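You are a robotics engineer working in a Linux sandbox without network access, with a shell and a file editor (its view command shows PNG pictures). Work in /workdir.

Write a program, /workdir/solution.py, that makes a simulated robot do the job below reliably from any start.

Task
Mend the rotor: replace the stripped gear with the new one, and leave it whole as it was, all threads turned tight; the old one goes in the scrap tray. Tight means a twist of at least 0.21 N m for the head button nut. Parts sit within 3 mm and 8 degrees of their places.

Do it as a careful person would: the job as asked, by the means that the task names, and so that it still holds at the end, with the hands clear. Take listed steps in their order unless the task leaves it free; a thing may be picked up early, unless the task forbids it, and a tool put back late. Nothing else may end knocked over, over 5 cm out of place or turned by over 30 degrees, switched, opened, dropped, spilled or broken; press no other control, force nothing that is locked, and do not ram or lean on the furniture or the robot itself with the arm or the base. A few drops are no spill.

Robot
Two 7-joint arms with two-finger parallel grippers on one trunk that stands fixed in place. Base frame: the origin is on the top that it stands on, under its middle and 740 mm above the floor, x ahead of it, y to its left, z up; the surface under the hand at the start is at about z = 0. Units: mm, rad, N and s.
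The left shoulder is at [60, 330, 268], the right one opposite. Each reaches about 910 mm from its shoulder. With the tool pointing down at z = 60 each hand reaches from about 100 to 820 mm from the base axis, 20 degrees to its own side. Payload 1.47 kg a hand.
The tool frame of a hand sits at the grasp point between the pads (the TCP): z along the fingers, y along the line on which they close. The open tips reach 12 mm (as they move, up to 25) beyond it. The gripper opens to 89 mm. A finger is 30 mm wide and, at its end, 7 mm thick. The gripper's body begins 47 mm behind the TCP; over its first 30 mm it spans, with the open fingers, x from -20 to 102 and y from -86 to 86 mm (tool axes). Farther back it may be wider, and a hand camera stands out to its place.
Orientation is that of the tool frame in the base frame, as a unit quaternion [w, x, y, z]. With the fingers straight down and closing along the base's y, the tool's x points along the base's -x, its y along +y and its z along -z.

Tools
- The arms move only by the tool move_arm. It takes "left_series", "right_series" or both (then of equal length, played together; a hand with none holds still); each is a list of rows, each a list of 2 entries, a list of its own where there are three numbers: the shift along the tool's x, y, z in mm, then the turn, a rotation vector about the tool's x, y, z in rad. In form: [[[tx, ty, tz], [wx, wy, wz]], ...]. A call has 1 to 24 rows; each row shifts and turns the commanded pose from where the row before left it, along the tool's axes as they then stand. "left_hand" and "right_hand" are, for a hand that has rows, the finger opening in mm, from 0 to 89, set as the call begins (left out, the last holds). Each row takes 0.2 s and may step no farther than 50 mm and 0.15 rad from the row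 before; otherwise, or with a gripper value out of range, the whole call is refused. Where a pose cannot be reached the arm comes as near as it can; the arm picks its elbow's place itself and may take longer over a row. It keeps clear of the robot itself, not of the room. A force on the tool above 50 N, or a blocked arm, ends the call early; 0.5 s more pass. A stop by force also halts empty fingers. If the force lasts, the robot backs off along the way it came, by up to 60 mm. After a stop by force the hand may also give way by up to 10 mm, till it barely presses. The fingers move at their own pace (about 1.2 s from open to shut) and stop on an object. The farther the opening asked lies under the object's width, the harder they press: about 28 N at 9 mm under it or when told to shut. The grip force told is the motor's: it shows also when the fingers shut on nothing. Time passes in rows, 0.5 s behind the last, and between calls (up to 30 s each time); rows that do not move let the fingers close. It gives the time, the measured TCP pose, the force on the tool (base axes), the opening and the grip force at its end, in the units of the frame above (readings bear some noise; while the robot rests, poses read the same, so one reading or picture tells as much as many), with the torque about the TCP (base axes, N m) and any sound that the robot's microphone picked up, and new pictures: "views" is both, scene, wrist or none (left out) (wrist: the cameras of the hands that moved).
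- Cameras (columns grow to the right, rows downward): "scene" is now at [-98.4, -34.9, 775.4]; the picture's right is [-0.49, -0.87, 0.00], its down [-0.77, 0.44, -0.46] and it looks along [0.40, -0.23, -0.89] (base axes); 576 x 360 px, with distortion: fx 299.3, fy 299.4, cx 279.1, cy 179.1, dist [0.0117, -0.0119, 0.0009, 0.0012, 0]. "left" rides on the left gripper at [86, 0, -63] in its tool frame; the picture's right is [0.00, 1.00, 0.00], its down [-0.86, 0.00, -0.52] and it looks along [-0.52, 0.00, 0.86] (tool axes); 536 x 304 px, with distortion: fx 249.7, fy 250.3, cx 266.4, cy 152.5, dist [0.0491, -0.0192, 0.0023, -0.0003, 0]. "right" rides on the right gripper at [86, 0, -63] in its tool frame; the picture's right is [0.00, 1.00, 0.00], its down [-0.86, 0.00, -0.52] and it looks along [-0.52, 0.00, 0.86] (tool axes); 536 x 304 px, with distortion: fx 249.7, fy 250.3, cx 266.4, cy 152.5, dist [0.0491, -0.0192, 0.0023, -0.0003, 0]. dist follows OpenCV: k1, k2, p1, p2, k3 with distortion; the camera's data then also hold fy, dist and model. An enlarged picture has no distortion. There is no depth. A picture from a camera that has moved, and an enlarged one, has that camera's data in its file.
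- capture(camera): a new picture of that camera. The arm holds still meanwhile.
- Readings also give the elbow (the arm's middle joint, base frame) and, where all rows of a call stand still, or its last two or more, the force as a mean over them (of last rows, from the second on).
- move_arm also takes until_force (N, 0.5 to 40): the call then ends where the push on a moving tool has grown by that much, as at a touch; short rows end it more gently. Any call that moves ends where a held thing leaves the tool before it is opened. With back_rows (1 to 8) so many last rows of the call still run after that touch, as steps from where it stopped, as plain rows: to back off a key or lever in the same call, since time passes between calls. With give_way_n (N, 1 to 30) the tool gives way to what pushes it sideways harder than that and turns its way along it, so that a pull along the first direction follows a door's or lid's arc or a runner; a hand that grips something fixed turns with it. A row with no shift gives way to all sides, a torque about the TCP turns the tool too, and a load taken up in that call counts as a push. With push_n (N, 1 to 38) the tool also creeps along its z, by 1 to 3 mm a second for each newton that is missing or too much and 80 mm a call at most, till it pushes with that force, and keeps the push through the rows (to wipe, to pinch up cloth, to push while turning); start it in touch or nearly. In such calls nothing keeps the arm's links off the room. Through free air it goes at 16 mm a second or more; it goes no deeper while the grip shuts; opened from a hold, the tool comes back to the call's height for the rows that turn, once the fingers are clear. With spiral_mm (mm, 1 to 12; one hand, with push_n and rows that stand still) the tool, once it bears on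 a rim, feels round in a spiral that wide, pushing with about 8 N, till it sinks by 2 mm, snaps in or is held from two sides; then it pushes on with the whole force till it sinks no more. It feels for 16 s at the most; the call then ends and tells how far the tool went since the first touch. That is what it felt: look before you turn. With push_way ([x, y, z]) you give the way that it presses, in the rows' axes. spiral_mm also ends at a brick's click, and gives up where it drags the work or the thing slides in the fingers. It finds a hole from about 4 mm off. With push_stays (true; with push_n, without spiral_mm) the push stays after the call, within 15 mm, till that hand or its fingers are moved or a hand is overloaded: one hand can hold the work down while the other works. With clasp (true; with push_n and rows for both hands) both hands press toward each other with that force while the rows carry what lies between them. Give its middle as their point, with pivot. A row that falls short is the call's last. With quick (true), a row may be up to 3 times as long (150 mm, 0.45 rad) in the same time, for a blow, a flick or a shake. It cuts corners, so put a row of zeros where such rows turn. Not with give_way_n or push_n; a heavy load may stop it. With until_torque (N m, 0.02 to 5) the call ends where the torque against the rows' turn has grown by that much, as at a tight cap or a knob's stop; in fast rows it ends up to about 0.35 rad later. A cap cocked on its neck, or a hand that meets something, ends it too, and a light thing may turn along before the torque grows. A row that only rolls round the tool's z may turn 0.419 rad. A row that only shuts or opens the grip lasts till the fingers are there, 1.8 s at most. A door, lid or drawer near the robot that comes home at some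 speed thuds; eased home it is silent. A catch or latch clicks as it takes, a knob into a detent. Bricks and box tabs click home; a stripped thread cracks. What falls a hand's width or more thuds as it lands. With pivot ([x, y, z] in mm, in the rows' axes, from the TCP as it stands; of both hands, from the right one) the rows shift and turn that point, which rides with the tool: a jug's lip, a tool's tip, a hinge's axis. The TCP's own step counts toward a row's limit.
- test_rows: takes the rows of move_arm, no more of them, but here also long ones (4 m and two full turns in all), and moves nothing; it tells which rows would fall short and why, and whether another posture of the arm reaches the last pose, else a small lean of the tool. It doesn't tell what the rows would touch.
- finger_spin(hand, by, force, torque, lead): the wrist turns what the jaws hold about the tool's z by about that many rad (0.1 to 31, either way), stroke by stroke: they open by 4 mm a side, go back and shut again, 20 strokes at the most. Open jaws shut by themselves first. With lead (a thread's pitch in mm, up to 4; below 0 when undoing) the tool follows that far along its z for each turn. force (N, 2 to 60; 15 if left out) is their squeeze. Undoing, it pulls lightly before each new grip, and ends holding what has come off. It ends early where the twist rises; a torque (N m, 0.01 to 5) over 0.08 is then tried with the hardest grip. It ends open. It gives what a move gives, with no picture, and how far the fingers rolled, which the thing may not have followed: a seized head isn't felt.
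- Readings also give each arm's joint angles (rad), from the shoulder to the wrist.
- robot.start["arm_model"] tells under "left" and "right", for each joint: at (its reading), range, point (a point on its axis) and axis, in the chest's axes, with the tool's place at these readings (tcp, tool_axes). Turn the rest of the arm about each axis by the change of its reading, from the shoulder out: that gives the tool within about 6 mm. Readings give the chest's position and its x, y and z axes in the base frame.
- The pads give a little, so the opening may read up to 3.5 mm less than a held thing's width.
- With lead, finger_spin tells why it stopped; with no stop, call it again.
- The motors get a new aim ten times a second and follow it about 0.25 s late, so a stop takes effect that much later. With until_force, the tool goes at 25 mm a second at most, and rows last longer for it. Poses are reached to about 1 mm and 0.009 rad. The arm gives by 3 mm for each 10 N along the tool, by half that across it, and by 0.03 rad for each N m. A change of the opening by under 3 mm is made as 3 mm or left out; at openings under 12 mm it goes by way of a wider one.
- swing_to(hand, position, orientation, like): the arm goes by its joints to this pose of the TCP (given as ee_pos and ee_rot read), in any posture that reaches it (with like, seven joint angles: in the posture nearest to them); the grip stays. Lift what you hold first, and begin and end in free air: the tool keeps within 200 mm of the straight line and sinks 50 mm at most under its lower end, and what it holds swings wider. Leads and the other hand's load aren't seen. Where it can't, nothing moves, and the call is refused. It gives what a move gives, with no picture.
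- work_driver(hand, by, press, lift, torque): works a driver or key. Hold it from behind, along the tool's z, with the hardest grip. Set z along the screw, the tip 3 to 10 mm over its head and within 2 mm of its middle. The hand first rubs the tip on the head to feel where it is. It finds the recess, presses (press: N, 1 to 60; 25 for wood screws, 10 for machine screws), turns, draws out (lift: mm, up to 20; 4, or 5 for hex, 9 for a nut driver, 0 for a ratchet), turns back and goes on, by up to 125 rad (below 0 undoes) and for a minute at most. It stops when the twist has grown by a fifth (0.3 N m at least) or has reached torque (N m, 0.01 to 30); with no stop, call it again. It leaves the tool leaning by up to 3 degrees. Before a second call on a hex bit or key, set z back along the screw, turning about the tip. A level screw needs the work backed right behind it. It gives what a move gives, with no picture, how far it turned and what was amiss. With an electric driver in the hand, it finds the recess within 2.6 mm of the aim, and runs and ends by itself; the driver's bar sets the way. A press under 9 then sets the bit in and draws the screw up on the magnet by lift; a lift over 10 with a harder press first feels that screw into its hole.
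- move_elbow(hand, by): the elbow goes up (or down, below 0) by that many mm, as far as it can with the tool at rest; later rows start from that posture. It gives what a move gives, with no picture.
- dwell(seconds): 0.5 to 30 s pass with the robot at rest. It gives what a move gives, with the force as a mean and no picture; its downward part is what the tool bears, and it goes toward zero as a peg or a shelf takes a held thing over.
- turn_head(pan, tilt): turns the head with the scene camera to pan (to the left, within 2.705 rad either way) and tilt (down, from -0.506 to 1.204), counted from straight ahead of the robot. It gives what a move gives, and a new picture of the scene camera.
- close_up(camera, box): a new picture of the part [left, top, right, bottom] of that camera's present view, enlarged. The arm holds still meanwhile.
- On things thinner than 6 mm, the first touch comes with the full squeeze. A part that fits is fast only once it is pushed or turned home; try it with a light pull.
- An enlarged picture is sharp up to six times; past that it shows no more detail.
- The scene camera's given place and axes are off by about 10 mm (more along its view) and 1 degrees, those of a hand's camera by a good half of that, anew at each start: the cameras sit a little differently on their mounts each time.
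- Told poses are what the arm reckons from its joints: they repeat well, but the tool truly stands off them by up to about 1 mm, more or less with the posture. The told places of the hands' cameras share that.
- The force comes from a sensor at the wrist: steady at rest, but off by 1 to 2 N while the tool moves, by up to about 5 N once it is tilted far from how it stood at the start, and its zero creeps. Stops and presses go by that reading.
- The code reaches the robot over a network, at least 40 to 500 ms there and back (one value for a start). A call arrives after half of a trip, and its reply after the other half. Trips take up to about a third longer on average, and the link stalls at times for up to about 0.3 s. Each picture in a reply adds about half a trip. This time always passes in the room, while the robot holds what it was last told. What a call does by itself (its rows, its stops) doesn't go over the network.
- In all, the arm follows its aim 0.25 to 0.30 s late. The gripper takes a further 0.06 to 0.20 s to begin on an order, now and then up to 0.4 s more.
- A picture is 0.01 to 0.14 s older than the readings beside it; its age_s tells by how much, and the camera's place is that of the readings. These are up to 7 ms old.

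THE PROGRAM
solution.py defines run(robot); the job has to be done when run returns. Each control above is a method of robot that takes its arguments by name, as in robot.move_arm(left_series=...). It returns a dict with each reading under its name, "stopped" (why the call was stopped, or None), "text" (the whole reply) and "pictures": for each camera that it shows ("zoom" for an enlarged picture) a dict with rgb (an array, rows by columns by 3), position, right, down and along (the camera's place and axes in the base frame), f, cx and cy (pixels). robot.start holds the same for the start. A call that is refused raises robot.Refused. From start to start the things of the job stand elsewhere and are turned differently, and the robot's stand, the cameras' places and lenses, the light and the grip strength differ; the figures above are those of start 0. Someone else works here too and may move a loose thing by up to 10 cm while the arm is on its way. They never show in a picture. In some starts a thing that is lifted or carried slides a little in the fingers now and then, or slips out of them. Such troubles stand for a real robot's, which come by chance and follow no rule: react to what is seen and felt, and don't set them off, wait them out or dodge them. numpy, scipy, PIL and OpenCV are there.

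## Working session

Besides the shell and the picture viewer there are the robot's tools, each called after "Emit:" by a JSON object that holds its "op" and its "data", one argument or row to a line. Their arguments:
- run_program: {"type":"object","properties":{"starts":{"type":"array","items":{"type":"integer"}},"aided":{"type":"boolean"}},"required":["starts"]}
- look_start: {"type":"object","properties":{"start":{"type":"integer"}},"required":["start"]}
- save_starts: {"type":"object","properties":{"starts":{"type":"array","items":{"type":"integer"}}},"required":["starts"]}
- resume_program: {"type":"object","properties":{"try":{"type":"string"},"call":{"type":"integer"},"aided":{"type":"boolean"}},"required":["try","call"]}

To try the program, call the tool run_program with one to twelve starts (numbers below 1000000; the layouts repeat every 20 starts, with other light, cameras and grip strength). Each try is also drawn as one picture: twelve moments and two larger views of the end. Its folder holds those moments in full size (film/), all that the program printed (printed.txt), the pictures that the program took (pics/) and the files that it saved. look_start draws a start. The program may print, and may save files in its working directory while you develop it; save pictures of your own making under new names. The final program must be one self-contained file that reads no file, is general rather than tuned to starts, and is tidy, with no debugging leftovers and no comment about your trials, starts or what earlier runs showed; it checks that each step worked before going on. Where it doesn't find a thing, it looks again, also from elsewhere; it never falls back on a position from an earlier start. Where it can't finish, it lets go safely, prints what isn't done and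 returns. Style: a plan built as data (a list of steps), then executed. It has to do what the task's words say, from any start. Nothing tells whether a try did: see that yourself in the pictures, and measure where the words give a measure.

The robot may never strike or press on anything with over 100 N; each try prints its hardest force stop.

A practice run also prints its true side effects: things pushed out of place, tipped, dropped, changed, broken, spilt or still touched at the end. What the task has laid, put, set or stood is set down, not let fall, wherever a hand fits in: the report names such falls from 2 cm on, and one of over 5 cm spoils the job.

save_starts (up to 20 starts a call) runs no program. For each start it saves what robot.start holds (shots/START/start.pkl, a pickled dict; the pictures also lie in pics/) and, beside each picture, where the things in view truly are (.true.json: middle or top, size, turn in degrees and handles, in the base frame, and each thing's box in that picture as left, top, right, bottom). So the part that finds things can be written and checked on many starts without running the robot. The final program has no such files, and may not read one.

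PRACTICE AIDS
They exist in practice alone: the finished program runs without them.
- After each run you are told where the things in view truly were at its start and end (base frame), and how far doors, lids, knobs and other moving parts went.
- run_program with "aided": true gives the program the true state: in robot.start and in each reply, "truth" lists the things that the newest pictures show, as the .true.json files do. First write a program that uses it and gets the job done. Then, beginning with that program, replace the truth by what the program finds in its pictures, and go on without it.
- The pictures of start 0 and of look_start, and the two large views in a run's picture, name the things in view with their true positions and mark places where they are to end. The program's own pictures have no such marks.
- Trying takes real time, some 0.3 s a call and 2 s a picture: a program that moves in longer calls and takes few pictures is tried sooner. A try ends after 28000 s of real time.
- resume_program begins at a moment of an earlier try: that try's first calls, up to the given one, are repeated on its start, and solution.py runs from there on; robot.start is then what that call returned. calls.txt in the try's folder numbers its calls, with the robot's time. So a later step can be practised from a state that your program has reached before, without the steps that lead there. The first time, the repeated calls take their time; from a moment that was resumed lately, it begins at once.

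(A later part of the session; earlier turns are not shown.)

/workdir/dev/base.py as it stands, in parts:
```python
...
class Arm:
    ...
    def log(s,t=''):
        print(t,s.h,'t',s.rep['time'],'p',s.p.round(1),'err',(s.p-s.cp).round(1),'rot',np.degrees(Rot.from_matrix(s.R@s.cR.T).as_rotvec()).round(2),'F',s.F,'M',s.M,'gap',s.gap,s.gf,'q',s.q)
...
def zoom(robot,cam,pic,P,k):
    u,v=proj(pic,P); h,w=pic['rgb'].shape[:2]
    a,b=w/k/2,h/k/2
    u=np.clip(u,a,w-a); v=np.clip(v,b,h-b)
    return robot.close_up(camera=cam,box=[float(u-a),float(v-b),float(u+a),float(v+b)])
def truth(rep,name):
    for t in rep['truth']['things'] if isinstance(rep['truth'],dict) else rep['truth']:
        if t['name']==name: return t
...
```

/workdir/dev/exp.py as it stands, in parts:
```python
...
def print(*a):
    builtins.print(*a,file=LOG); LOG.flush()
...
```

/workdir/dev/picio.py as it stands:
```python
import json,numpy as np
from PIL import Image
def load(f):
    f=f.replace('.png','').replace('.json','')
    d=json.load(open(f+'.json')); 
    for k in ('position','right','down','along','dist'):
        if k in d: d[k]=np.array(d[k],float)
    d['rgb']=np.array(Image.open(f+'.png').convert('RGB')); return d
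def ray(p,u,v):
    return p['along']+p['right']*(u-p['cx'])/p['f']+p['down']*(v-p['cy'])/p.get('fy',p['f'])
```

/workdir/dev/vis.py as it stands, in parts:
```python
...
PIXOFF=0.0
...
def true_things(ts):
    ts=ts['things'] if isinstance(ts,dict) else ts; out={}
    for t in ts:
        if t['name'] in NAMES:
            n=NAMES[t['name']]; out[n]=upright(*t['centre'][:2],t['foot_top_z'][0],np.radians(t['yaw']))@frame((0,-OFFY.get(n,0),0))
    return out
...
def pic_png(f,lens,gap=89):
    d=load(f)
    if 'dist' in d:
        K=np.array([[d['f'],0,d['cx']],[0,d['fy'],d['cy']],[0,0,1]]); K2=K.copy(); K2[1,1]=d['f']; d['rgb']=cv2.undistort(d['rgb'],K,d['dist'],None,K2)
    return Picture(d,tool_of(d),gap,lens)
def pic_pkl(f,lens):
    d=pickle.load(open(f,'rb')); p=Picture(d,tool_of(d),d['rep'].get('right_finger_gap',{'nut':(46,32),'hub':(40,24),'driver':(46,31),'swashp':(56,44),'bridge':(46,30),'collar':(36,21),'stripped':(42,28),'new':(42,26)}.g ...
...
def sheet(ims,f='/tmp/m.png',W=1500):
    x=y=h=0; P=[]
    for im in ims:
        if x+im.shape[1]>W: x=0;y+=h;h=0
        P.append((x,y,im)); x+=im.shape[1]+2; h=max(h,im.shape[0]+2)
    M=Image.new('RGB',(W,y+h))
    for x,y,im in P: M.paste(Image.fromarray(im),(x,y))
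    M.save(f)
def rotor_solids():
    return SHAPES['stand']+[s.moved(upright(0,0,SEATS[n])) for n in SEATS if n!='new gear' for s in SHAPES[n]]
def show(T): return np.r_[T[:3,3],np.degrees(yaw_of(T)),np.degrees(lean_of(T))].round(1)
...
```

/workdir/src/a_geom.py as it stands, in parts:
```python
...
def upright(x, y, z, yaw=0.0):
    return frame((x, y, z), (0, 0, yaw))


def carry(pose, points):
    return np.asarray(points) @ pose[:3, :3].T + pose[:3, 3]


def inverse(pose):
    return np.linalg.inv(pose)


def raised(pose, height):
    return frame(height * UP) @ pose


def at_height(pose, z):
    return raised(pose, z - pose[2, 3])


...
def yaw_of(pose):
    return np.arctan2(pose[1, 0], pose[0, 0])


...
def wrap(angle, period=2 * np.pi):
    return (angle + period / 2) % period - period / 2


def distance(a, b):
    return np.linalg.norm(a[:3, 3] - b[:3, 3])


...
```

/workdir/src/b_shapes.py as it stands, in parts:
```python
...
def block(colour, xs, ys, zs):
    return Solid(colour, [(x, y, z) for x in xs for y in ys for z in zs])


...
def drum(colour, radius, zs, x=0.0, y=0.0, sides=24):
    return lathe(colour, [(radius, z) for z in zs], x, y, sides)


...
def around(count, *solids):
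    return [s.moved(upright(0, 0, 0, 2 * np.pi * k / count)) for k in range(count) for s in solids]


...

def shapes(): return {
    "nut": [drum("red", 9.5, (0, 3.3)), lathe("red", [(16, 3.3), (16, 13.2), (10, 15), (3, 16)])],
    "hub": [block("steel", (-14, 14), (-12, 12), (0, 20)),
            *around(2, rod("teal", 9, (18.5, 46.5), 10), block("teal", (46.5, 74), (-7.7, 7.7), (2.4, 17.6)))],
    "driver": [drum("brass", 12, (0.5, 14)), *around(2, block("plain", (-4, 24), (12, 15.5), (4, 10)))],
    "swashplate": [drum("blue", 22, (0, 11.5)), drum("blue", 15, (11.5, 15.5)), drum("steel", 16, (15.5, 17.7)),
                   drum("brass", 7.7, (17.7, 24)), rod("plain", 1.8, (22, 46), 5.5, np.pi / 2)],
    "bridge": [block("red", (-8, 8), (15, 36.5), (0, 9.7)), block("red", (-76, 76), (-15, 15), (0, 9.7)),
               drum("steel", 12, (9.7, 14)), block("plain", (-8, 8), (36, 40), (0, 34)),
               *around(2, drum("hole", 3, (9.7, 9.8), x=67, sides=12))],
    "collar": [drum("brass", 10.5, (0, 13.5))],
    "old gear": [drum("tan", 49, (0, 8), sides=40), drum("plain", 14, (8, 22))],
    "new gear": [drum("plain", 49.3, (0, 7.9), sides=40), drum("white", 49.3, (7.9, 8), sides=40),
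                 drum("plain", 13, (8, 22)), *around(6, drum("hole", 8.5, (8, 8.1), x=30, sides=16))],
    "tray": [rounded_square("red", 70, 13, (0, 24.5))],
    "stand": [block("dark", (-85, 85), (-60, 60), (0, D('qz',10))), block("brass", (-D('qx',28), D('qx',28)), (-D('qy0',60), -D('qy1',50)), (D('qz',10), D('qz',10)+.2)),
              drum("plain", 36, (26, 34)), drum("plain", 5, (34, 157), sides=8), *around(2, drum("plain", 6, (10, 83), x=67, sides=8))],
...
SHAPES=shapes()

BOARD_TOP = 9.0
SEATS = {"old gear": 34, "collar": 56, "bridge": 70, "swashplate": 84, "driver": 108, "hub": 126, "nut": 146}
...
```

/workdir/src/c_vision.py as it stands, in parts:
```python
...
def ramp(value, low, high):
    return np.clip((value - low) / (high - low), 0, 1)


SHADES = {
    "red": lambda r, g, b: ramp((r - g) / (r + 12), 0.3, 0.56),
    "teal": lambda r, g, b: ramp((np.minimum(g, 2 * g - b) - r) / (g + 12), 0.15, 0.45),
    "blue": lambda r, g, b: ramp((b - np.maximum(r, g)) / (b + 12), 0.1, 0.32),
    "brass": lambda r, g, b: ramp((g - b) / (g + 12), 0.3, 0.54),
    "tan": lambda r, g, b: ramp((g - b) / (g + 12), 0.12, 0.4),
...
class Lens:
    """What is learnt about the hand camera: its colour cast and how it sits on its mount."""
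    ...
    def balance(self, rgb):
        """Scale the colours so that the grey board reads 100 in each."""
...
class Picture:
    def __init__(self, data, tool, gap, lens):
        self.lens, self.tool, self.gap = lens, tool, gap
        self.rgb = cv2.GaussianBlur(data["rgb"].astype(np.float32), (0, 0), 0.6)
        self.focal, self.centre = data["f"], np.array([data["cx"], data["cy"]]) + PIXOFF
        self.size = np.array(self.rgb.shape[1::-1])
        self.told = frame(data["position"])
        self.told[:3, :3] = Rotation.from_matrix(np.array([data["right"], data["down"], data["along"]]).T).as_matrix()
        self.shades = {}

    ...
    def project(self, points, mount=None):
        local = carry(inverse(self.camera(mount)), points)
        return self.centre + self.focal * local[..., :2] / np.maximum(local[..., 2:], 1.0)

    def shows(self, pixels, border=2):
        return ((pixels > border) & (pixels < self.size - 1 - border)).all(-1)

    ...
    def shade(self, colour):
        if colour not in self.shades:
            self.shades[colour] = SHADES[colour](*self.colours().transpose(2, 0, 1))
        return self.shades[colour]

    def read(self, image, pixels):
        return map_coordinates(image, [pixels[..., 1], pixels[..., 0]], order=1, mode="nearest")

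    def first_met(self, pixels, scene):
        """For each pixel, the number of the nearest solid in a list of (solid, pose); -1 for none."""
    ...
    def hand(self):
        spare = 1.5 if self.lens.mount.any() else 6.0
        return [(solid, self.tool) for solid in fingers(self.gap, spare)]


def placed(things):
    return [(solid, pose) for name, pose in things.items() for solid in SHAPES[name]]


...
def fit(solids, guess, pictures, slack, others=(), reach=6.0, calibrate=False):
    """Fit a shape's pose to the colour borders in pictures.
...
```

View /tmp/m.png

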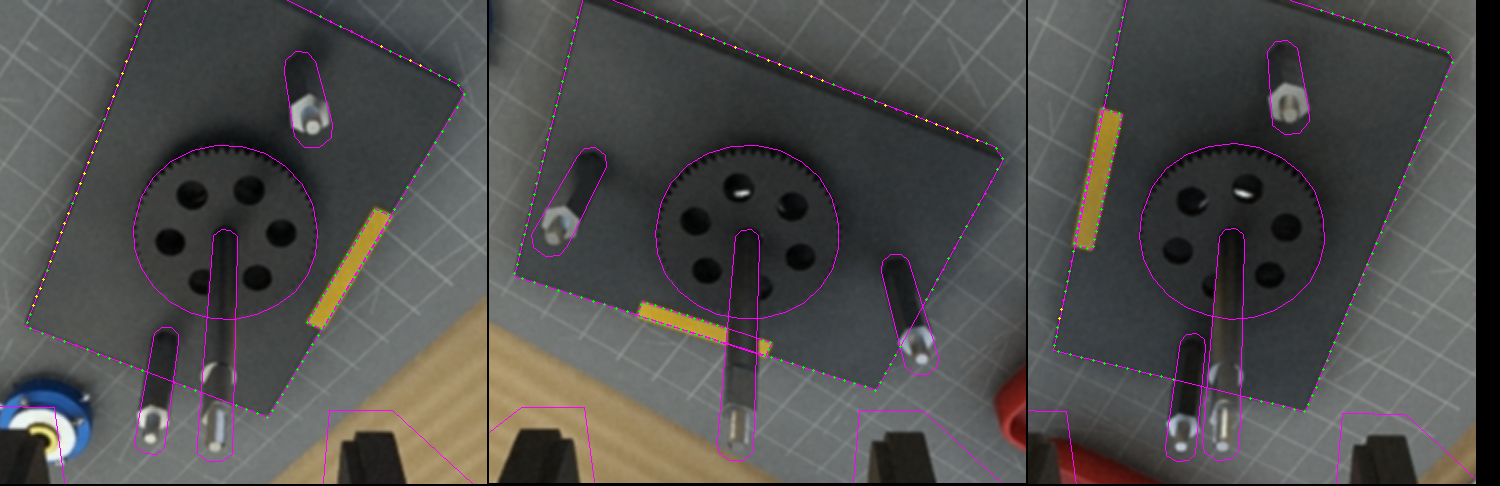

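```bash
cd /workdir; python3 - <<'EOF'
s=open('src/b_shapes.py').read()
a=s.index('    "stand": [block'); b=s.index('BOARD_TOP')
s=s[:a]+'''    "stand": [block("dark", (-85, 85), (-60, 60), (0, 15)), block("brass", (-30, 30), (-62, -53), (15, 15.2)),
              drum("plain", 36, (26, 34)), drum("plain", 5, (34, 157), sides=8),
              *around(2, drum("plain", 6, (15, 83), x=67, sides=8))],
    "board": [block("grey", (-365, 365), (-140, 140), (0, 9))],
}
# The turn after which a thing looks the same again; 0 for a round one.
PERIODS = {"nut": 0, "collar": 0, "swashplate": 0, "old gear": 0, "new gear": np.pi / 3, "tray": np.pi / 2,
           "hub": np.pi, "driver": np.pi, "board": np.pi, "bridge": 2 * np.pi, "stand": 2 * np.pi}

'''+s[b:]
s=s.replace('def shapes(): return {','SHAPES = {').replace('block("plain", (-4, 24), (12, 15.5), (4, 10))','block("dark", (-4, 24), (12, 15.5), (4, 10))')
open('src/b_shapes.py','w').write(s)
s=open('src/c_vision.py').read()
s=s.replace('''    "dark":''','''    "grey": lambda r, g, b: 1 - ramp((np.maximum(r, g) - b) / (g + 12), 0.12, 0.32),
    "dark":''').replace(" + PIXOFF","")
open('src/c_vision.py','w').write(s)
EOF
cat > src/d_search.py <<'EOF'
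def pin_turned(pose, pictures, span=np.pi):
    """The swashplate's pose, turned by up to span to where its steel pin is seen."""
    turns = np.arange(-span, span, 0.005)
    across = np.arange(-4, 4.1, 0.4)
    x, y = np.meshgrid(across, np.arange(25, 45, 1.5))
    cos, sin = np.cos(turns)[:, None, None], np.sin(turns)[:, None, None]
    points = carry(pose, np.stack([cos * x - sin * y, sin * x + cos * y, 5.5 + 0 * cos * x], -1))
    score = np.zeros(len(turns))
    for picture in pictures:
        pixels = picture.project(points)
        light = picture.read(np.log(picture.rgb[..., 1] + 10), pixels)
        light -= np.linspace(light[..., :3].mean(-1), light[..., -3:].mean(-1), len(across), axis=-1)
        middle = pixels[:, :, len(across) // 2]
        visible = picture.shows(middle) & (picture.first_met(middle.reshape(-1, 2), picture.hand()) < 0).reshape(
            middle.shape[:2])
        streak = np.median(light * visible[..., None], axis=1)
        score += np.minimum(np.abs(streak), 0.25) @ np.where(np.abs(across) < 1.9, 1.0, -0.5)
    return pose @ upright(0, 0, 0, turns[np.convolve(score, np.hanning(9), "same").argmax()])


# ---------------------------------------------------------------- the table from above

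CELL = 2.0
CORNER = np.array([0.0, -700.0])
GRID = np.stack(np.meshgrid(*[low + CELL * np.arange(n) for low, n in zip(CORNER, (330, 600))], indexing="ij"), -1)


def cells(points):
    index = np.rint((points[..., :2] - CORNER) / CELL).astype(int)
    return index[..., 0].clip(0, GRID.shape[0] - 1), index[..., 1].clip(0, GRID.shape[1] - 1)


def paint(image, spots, value):
    """Fill the convex hull of spots, given as (column, row)."""
    hull = cv2.convexHull(np.rint(spots * 16).clip(-1e6, 1e6).astype(np.int32))
    return cv2.fillConvexPoly(image, hull, value, shift=4)


def from_above(pictures, image_of, z, hidden):
    """An image laid onto the level z; 0 where the hand or a hidden solid is in the way."""
    total, count = np.zeros(GRID.shape[:2], np.float32), np.zeros(GRID.shape[:2], np.float32)
    for picture in pictures:
        covered = np.zeros(picture.rgb.shape[:2], np.float32)
        for solid, pose in hidden + picture.hand():
            paint(covered, picture.project(carry(pose, solid.points)), 1)
        pixels = picture.project(np.dstack([GRID, np.full(GRID.shape[:2], z)]))
        seen = picture.shows(pixels) & (picture.read(cv2.dilate(covered, np.ones((5, 5))), pixels) == 0)
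        total += seen * picture.read(image_of(picture), pixels)
        count += seen
    return total / np.maximum(count, 1)


def likely_places(solids, period, level, pictures, hidden):
    """The few upright poses on a level at which the shape's colours match the pictures best."""
    solids = sorted(solids, key=lambda solid: solid.points[:, 2].max())
    half = int(max(np.hypot(*solid.points[:, :2].T).max() for solid in solids) / CELL) + 7
    heights = {solid.colour: level + solid.points[:, 2].max() - 1 for solid in solids[::-1] if solid.colour in SHADES}
    views = {colour: from_above(pictures, lambda p: p.shade(colour), z, hidden) for colour, z in heights.items()}
    found = []
    for yaw in np.arange(0, period or 0.01, min(0.17, 6 / half)):
        plan = np.zeros((2 * half + 1,) * 2, np.uint8)
        for number, solid in enumerate(solids):
            paint(plan, carry(upright(0, 0, 0, yaw), solid.points)[:, 1::-1] / CELL + half, number + 1)
        colours = np.array(["none"] + [solid.colour for solid in solids])[plan]
        score, weights = 0, 0
        for colour, view in views.items():
            inside = (colours == colour).astype(np.float32)
            if inside.any():
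                beside = cv2.dilate(inside, cv2.getStructuringElement(cv2.MORPH_ELLIPSE, (11, 11))) - inside
                kernel, weight = inside / inside.sum() - beside / beside.sum(), np.sqrt(inside.sum())
                score = score + weight * cv2.filter2D(view, -1, kernel, borderType=cv2.BORDER_CONSTANT)
                weights += weight
        for _ in range(3):
            row, column = np.unravel_index(score.argmax(), score.shape)
            found.append((score[row, column] / weights, upright(*GRID[row, column], level, yaw)))
            score[max(row - 10, 0):row + 11, max(column - 10, 0):column + 11] = -np.inf
    places = []
    for score, pose in sorted(found, key=lambda entry: -entry[0]):
        if score > 0.2 and all(distance(pose, other) > 20 or abs(wrap(yaw_of(pose) - yaw_of(other), period or 1)) > 2
                               for _, other in places):
            places.append((score, pose))
    return places[:3]


def search(solids, period, level, pictures, others):
    """The pose of a shape anywhere in the pictures, or None."""
    best, place = 0.0, None
    for score, guess in likely_places(solids, period, level, pictures, others):
        pose, agree = fit(solids, guess, pictures, (10, 10, 2, 0, 0, 0.2 * bool(period)), others, reach=10)
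        if DEBUG: print('   cand',show(pose),round(float(score),2),round(float(agree),2))
        if agree > 0.4 and agree + score > best:
            best, place = agree + score, pose
    return place


def clutter_in(pictures, board, things):
    """Where on the board something coloured stands that is none of the known things."""
    def tint(picture):
        warmth = np.log((picture.rgb[..., 0] + 5) / (picture.rgb[..., 2] + 5))
        usual = (cv2.medianBlur(np.uint8(np.clip(128 + 200 * warmth, 0, 255)), 41) - 128.0) / 200
        return np.abs(warmth - usual).astype(np.float32)

    return (from_above(pictures, tint, BOARD_TOP, placed(things)) > 0.2) & (board_margin(board) > 12)


def board_margin(board):
    """For each cell, how far inside the board's edge it lies."""
    local = carry(inverse(board), np.dstack([GRID, 0 * GRID[..., 0]]))[..., :2]
    return (SHAPES["board"][0].points[:, :2].max(0) - np.abs(local)).min(-1)


EOF
cat > /tmp/t4.py <<'EOF'
exec(open('/workdir/dev/vis.py').read())
import time
DEBUG=0
R=rotor_solids(); ims=[]
def err(P,T,per=2*np.pi): return 'None' if P is None else str(np.r_[P[:3,3]-T[:3,3],np.degrees(wrap(yaw_of(P)-yaw_of(T),per or 1e-9))].round(1))
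for s in (0,1,3,10,12,13,17,18):
    lens=Lens(); fs=sorted(glob.glob(f'runs/009_start{s}/pics/*right.png')); lens.balance(load(fs[1])['rgb'])
    zs=sorted(glob.glob(f'runs/009_start{s}/pics/*zoom.png'))
    tt=true_things(json.load(open(glob.glob(f'shots/{s}/pics/*scene.true.json')[0])))
    ov=[pic_png(fs[1],lens),pic_png(zs[0],lens)]; t=time.time()
    P=search(R,2*np.pi,9,ov,[]); o=[s,'rotor',err(P,tt['stand']),round(time.time()-t,1)]
    pics=[pic_png(f,lens) for f in zs[1:5]]
    P,a=fit(R,at_height(P,9),pics,[10,10,.7,0,0,.2],reach=14,calibrate=True); _,a2=fit(R,P@upright(0,0,0,np.pi),pics,[1,1,.7,0,0,.02],reach=2)
    o+=[err(P,tt['stand']),round(a,2),round(a2,2)]
    oth=[(x,P) for x in R]; th={'stand':P}
    for n in ('tray','new gear'): th[n]=search(SHAPES[n],PERIODS[n],9,ov,oth); o+=[n,err(th[n],tt[n],PERIODS[n])]
    G,a=fit(SHAPES['new gear'],th['new gear'],ov+[pic_png(zs[5],lens)],[4,4,4,.15,.15,.1]); o+=[err(G,tt['new gear'],np.pi/3),show(G)[4],round(a,2)]
    B=search(SHAPES['board'],np.pi,0,ov,oth+placed(th)); o+=[show(B),round(time.time()-t,1)]
    print(*o)
    th.update({n:raised(P,SEATS[n]) for n in SEATS if n!='new gear'})
    c=clutter_in(ov,B,th); im=np.dstack([from_above(ov,lambda p:p.rgb[...,k],9,[]) for k in range(3)]).astype(np.uint8); im[c]=(0,255,0); im[np.abs(board_margin(B))<1]=(255,0,255); ims.append(im[230:30:-1,520:70:-1].copy())
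    if s==3:
        p=pic_pkl('runs/010_start3/s_over.pkl',lens); T=p.truth; DEBUG=1
        for n in T:
            if n=='tray' or n=='new gear': continue
            Q=search(SHAPES[n],PERIODS[n],T[n][2,3],[p],placed({m:T[m] for m in T if m!=n and (m,n)!=('tray','old gear')})); print('  ',n,err(Q,T[n],PERIODS[n]))
        DEBUG=0
        for f in ('010_start3/s_swashp_park','012_start3/s_swashp_re','010_start3/s_swashp_on','012_start3/s_swashp_back','010_start3/s_swashp_held','010_start3/s_over'):
            p=pic_pkl('runs/'+f+'.pkl',lens); Q,a=fit(SHAPES['swashplate'],p.truth['swashplate'],[p],[3,3,.7,0,0,0]); print('  ',f,err(pin_turned(Q,[p]),p.truth['swashplate']),round(a,2))
sheet(ims,W=1400)
EOF
python3 /tmp/t4.py
```

```text
Traceback (most recent call last):
  File "/tmp/t4.py", line 13, in <module>
    P,a=fit(R,at_height(P,9),pics,[10,10,.7,0,0,.2],reach=14,calibrate=True); _,a2=fit(R,P@upright(0,0,0,np.pi),pics,[1,1,.7,0,0,.02],reach=2)
              ~~~~~~~~~^^^^^
  File "/workdir/src/a_geom.py", line 41, in at_height
    return raised(pose, z - pose[2, 3])
                            ~~~~^^^^^^
TypeError: 'NoneType' object is not subscriptable
```

```bash
cd /workdir; sed -i 's/^DEBUG=0/DEBUG=1/' /tmp/t4.py; python3 /tmp/t4.py 2>&1 | head -8; sed -i 's/^DEBUG=1/DEBUG=0/' /tmp/t4.py
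```

```text
Traceback (most recent call last):
  File "/tmp/t4.py", line 13, in <module>
    P,a=fit(R,at_height(P,9),pics,[10,10,.7,0,0,.2],reach=14,calibrate=True); _,a2=fit(R,P@upright(0,0,0,np.pi),pics,[1,1,.7,0,0,.02],reach=2)
              ~~~~~~~~~^^^^^
  File "/workdir/src/a_geom.py", line 41, in at_height
    return raised(pose, z - pose[2, 3])
                            ~~~~^^^^^^
TypeError: 'NoneType' object is not subscriptable
```

```bash
cd /workdir; cat > /tmp/t5.py <<'EOF'
exec(open('/workdir/dev/vis.py').read())
s=0
lens=Lens(); fs=sorted(glob.glob(f'runs/009_start{s}/pics/*right.png')); lens.balance(load(fs[1])['rgb'])
p=pic_png(fs[1],lens); R=rotor_solids()
v=from_above([p],lambda p:p.shade('teal'),150,[]); print(v.max(),v.mean(),v.dtype,np.unravel_index(v.argmax(),v.shape))
src=open('src/d_search.py').read().replace("score > 0.2 and","score > -1 and"); exec(src)
for sc,P in likely_places(R,2*np.pi,9,[p],[]): print(sc,show(P))
print([s.colour for s in R])
EOF
python3 /tmp/t5.py
```

```text
1.0 0.0028225617 float32 (np.int64(128), np.int64(256))
0.16912581 [ 284.  -252.     9.   -74.5    0. ]
0.15642233 [ 316.  -558.     9.   -86.1    0. ]
0.15508892 [ 340. -432.    9.  -92.    0.]
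['dark', 'brass', 'plain', 'plain', 'plain', 'plain', 'tan', 'plain', 'brass', 'red', 'red', 'steel', 'plain', 'hole', 'hole', 'blue', 'blue', 'steel', 'brass', 'plain', 'brass', 'dark', 'dark', 'steel', 'teal', 'teal', 'teal', 'teal', 'red', 'red']
```

```bash
cd /workdir; python3 - <<'EOF'
s=open('src/d_search.py').read()
s=s.replace('''def likely_places(solids, period, level, pictures, hidden):
    """The few upright poses on a level at which the shape's colours match the pictures best."""
    solids = sorted(solids, key''','''def likely_places(name, level, pictures, hidden):
    """The few upright poses on a level at which a thing's colours match the pictures best."""
    period = PERIODS[name]
    solids = sorted(SHAPES[name], key''')
a=s.index('def search('); b=s.index('def clutter_in')
s=s[:a]+'''def best_of(solids, places, pictures, others):
    """The best fitting of some likely places, or None where none fits."""
    best, place = 0.0, None
    for score, guess in places:
        pose, agree = fit(solids, guess, pictures, (10, 10, 2, 0, 0, 0.2), others, reach=10)
        if DEBUG: print('   cand',show(pose),round(float(score),2),round(float(agree),2))
        if agree > 0.4 and agree + score > best:
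            best, place = agree + score, pose
    return place


'''+s[b:]
open('src/d_search.py','w').write(s)
s=open('/tmp/t4.py').read()
s=s.replace("R=rotor_solids();","R=rotor_solids()\ndef search(n,z,ov,oth): return best_of(SHAPES[n],likely_places(n,z,ov,oth),ov,oth)\n").replace("\n ims=","\nims=")
s=s.replace("P=search(R,2*np.pi,9,ov,[])","P=best_of(R,[(sc,raised(T,-126)@upright(0,0,0,k)) for sc,T in likely_places('hub',135,ov,[]) for k in (0,np.pi)],ov,[])")
s=s.replace("search(SHAPES[n],PERIODS[n],","search(n,").replace("search(SHAPES['board'],np.pi,","search('board',")
open('/tmp/t4.py','w').write(s)
EOF
python3 /tmp/t4.py
```

```text
0 rotor [ 4.4 -5.6  2.8  0.4] 1.5 [ 0.3  0.5  0.1 -0. ] 0.72 0.65 tray [-2.9  1.9 -0.9 -0.4] new gear [-1.9  2.2  0.8  0.2] [0.5 0.1 0.7 0. ] 0.6 0.73 [ 285.1 -167.1    1.7   89.7    0. ] 5.9
1 rotor [ 4.6  8.4  5.6 -0.1] 1.4 [ 0.1 -0.2 -0.2  0.5] 0.74 0.67 tray [ 0.6 -2.1 -0.8 -0.2] new gear [-1.1 -0.2 10.3  1.6] [ 2.5 -0.3 10.   0.4] 7.7 0.82 [ 284.8 -142.3    0.9   89.9    0. ] 6.3
3 rotor [-0.9  5.8 -2.3 -0.4] 1.6 [-0.4  0.1 -0.   0.2] 0.73 0.65 tray [-0.4 -2.3 -0.7 -0. ] new gear [-1.6 -0.2  0.9 -0. ] [ 0.7 -0.4  0.6 -0. ] 0.7 0.81 [ 289.1 -141.7    1.7   90.2    0. ] 7.0
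   cand [ 267.1 -181.2    9.9  -74.8    0. ] 0.41 0.9
   cand [ 267.1 -181.3   10.1  105.2    0. ] 0.38 0.6
   cand [ 241.4 -187.9    9.2  -75.6    0. ] 0.32 0.27
   stand [-0.9 -0.2  0.9  0.2]
   cand [248.5  99.5   9.    0.3   0. ] 0.66 0.62
   collar [-0.5 -1.5 -0.  -0. ]
   cand [313.1  95.3   8.9 -74.9   0. ] 0.81 0.86
   cand [313.1  95.3   8.8 105.1   0. ] 0.74 0.76
   cand [310.2 106.1   8.9 105.1   0. ] 0.42 0.45
   bridge [-1.8  0.6 -0.1  0.1]
   cand [262.7 -39.8   9.2   0.3   0. ] 0.55 0.77
   swashplate [-1.7  0.3  0.2 -0. ]
   cand [333.3 -20.9   9.  105.8   0. ] 0.74 0.91
   driver [-1.7  0.1  0.   0.8]
   cand [393.6 131.2   8.9 105.1   0. ] 0.67 0.99
   cand [371.  219.6   9.  103.5   0. ] 0.42 0.4
   cand [417.8  41.5   9.2 105.2   0. ] 0.41 0.42
   hub [-1.4  1.2 -0.1  0.1]
   cand [397.4 -29.1   8.9   0.2   0. ] 0.94 1.0
   nut [-1.6 -0.1 -0.1  0. ]
   old gear None
   010_start3/s_swashp_park [-0.2 -0.4  0.7  1.1] 0.87
   012_start3/s_swashp_re [-0.4 -0.5  0.6  7.9] 0.88
   010_start3/s_swashp_on [ -1.   -0.    0.  -14.1] 0.68
   012_start3/s_swashp_back [ -1.2  -0.2  -0.  -35. ] 0.67
   010_start3/s_swashp_held [-2.  -0.3  0.4 -5.8] 0.68
   010_start3/s_over [-1.7  0.4  0.   0.8] 0.78
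10 rotor [1.4 3.5 0.3 0.1] 1.3 [-0.7  0.5  0.2 -0. ] 0.74 0.66 tray [-1.2 -2.1 -0.6  0.1] new gear [-3.6  1.2 10.3  2.7] [ 2.6 -0.2 11.6  0.2] 9.8 0.74 [ 288.3 -141.3    1.9   90.     0. ] 5.4
12 rotor [ 0.7 -2.1  5.2  0. ] 1.4 [-0.2  0.2 -0.3  0.2] 0.69 0.64 tray [-0.3 -0.6 -0.5  0.2] new gear [-1.1  0.9 11.2 -0.2] [ 3.2  0.1 11.5 -0.5] 8.6 0.7 [ 289.  -139.5    1.7   90.1    0. ] 5.4
13 rotor [ 1.4 -3.7  0.9  0.1] 1.3 [ 0.4 -0.5 -0.3 -0.1] 0.71 0.65 tray [-1.8  0.3 -0.8 -0.4] new gear [-0.   2.6  9.1  0.4] [ 2.9 -0.3 10.1 -0.4] 8.7 0.82 [ 289.3 -139.2    0.7   89.6    0. ] 5.6
17 rotor [-2.1  2.8 -1.2  0.4] 1.4 [ 0.4  0.4 -0.5  0.6] 0.68 0.62 tray [-1.2 -0.  -0.9 -0.2] new gear [-1.1  2.3  0.7 -0.1] [1.2 0.1 0.9 0. ] 0.2 0.77 [ 275.2 -129.1    1.7   90.9    0. ] 5.5
18 rotor [ 3.7  0.5 -1.3  0.5] 1.3 [ 0.1  0.6 -0.1  0.5] 0.68 0.62 tray [-1.  -1.4 -0.7 -0.2] new gear [-1.7  0.6  1.1 -0.7] [ 0.5  0.3  0.2 -0.5] 1.2 0.75 [288.4 -91.1   1.2  90.1   0. ] 5.5
```

```bash
cd /workdir; cat > /tmp/t5.py <<'EOF'
exec(open('/workdir/dev/vis.py').read())
DEBUG=1; R=rotor_solids()
for off in (0,-0.5,0.5):
  E=[]
  for s in (0,1,3,10,12,13,17,18):
    lens=Lens(); fs=sorted(glob.glob(f'runs/009_start{s}/pics/*right.png')); lens.balance(load(fs[1])['rgb'])
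    zs=sorted(glob.glob(f'runs/009_start{s}/pics/*zoom.png'))
    tt=true_things(json.load(open(glob.glob(f'shots/{s}/pics/*scene.true.json')[0])))
    pics=[pic_png(f,lens) for f in zs[1:5]]; ov=[pic_png(fs[1],lens),pic_png(zs[0],lens),pic_png(fs[3],lens)]
    for p in pics+ov: p.centre=p.centre+off
    P,a=fit(R,tt['stand'],pics,[10,10,.7,0,0,.2],reach=14,calibrate=True)
    E.append(np.concatenate([(fit(R,P,[p],[5,5,0,0,0,.1])[0]-P)[:2,3] for p in ov]))
  print(off,np.mean(E,0).round(2),np.std(E,0).round(2),[round(p.focal) for p in ov])
lens=Lens(); lens.balance(load('runs/009_start3/pics/006_right.png')['rgb'])
p=pic_pkl('runs/010_start3/s_over.pkl',lens); T=p.truth; print(list(T)); print(p.project(T['old gear'][:3,3]),p.colours()[100,470])
EOF
python3 /tmp/t5.py
```

```text
0 [-1.05  0.35 -1.09  0.17  0.09  0.32] [0.53 0.66 0.55 0.62 0.18 0.26] [250, 407, 250]
-0.5 [-1.38  0.01 -1.11  0.13  0.02  0.05] [0.53 0.65 0.55 0.61 0.17 0.25] [250, 407, 250]
0.5 [-0.73  0.7  -1.08  0.22  0.17  0.59] [0.53 0.66 0.55 0.64 0.2  0.27] [250, 407, 250]
['stand', 'new gear', 'collar', 'bridge', 'swashplate', 'driver', 'hub', 'nut', 'old gear']
[658.13679663 119.75774777] [74.26415521 75.61984815 76.01866164]
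```

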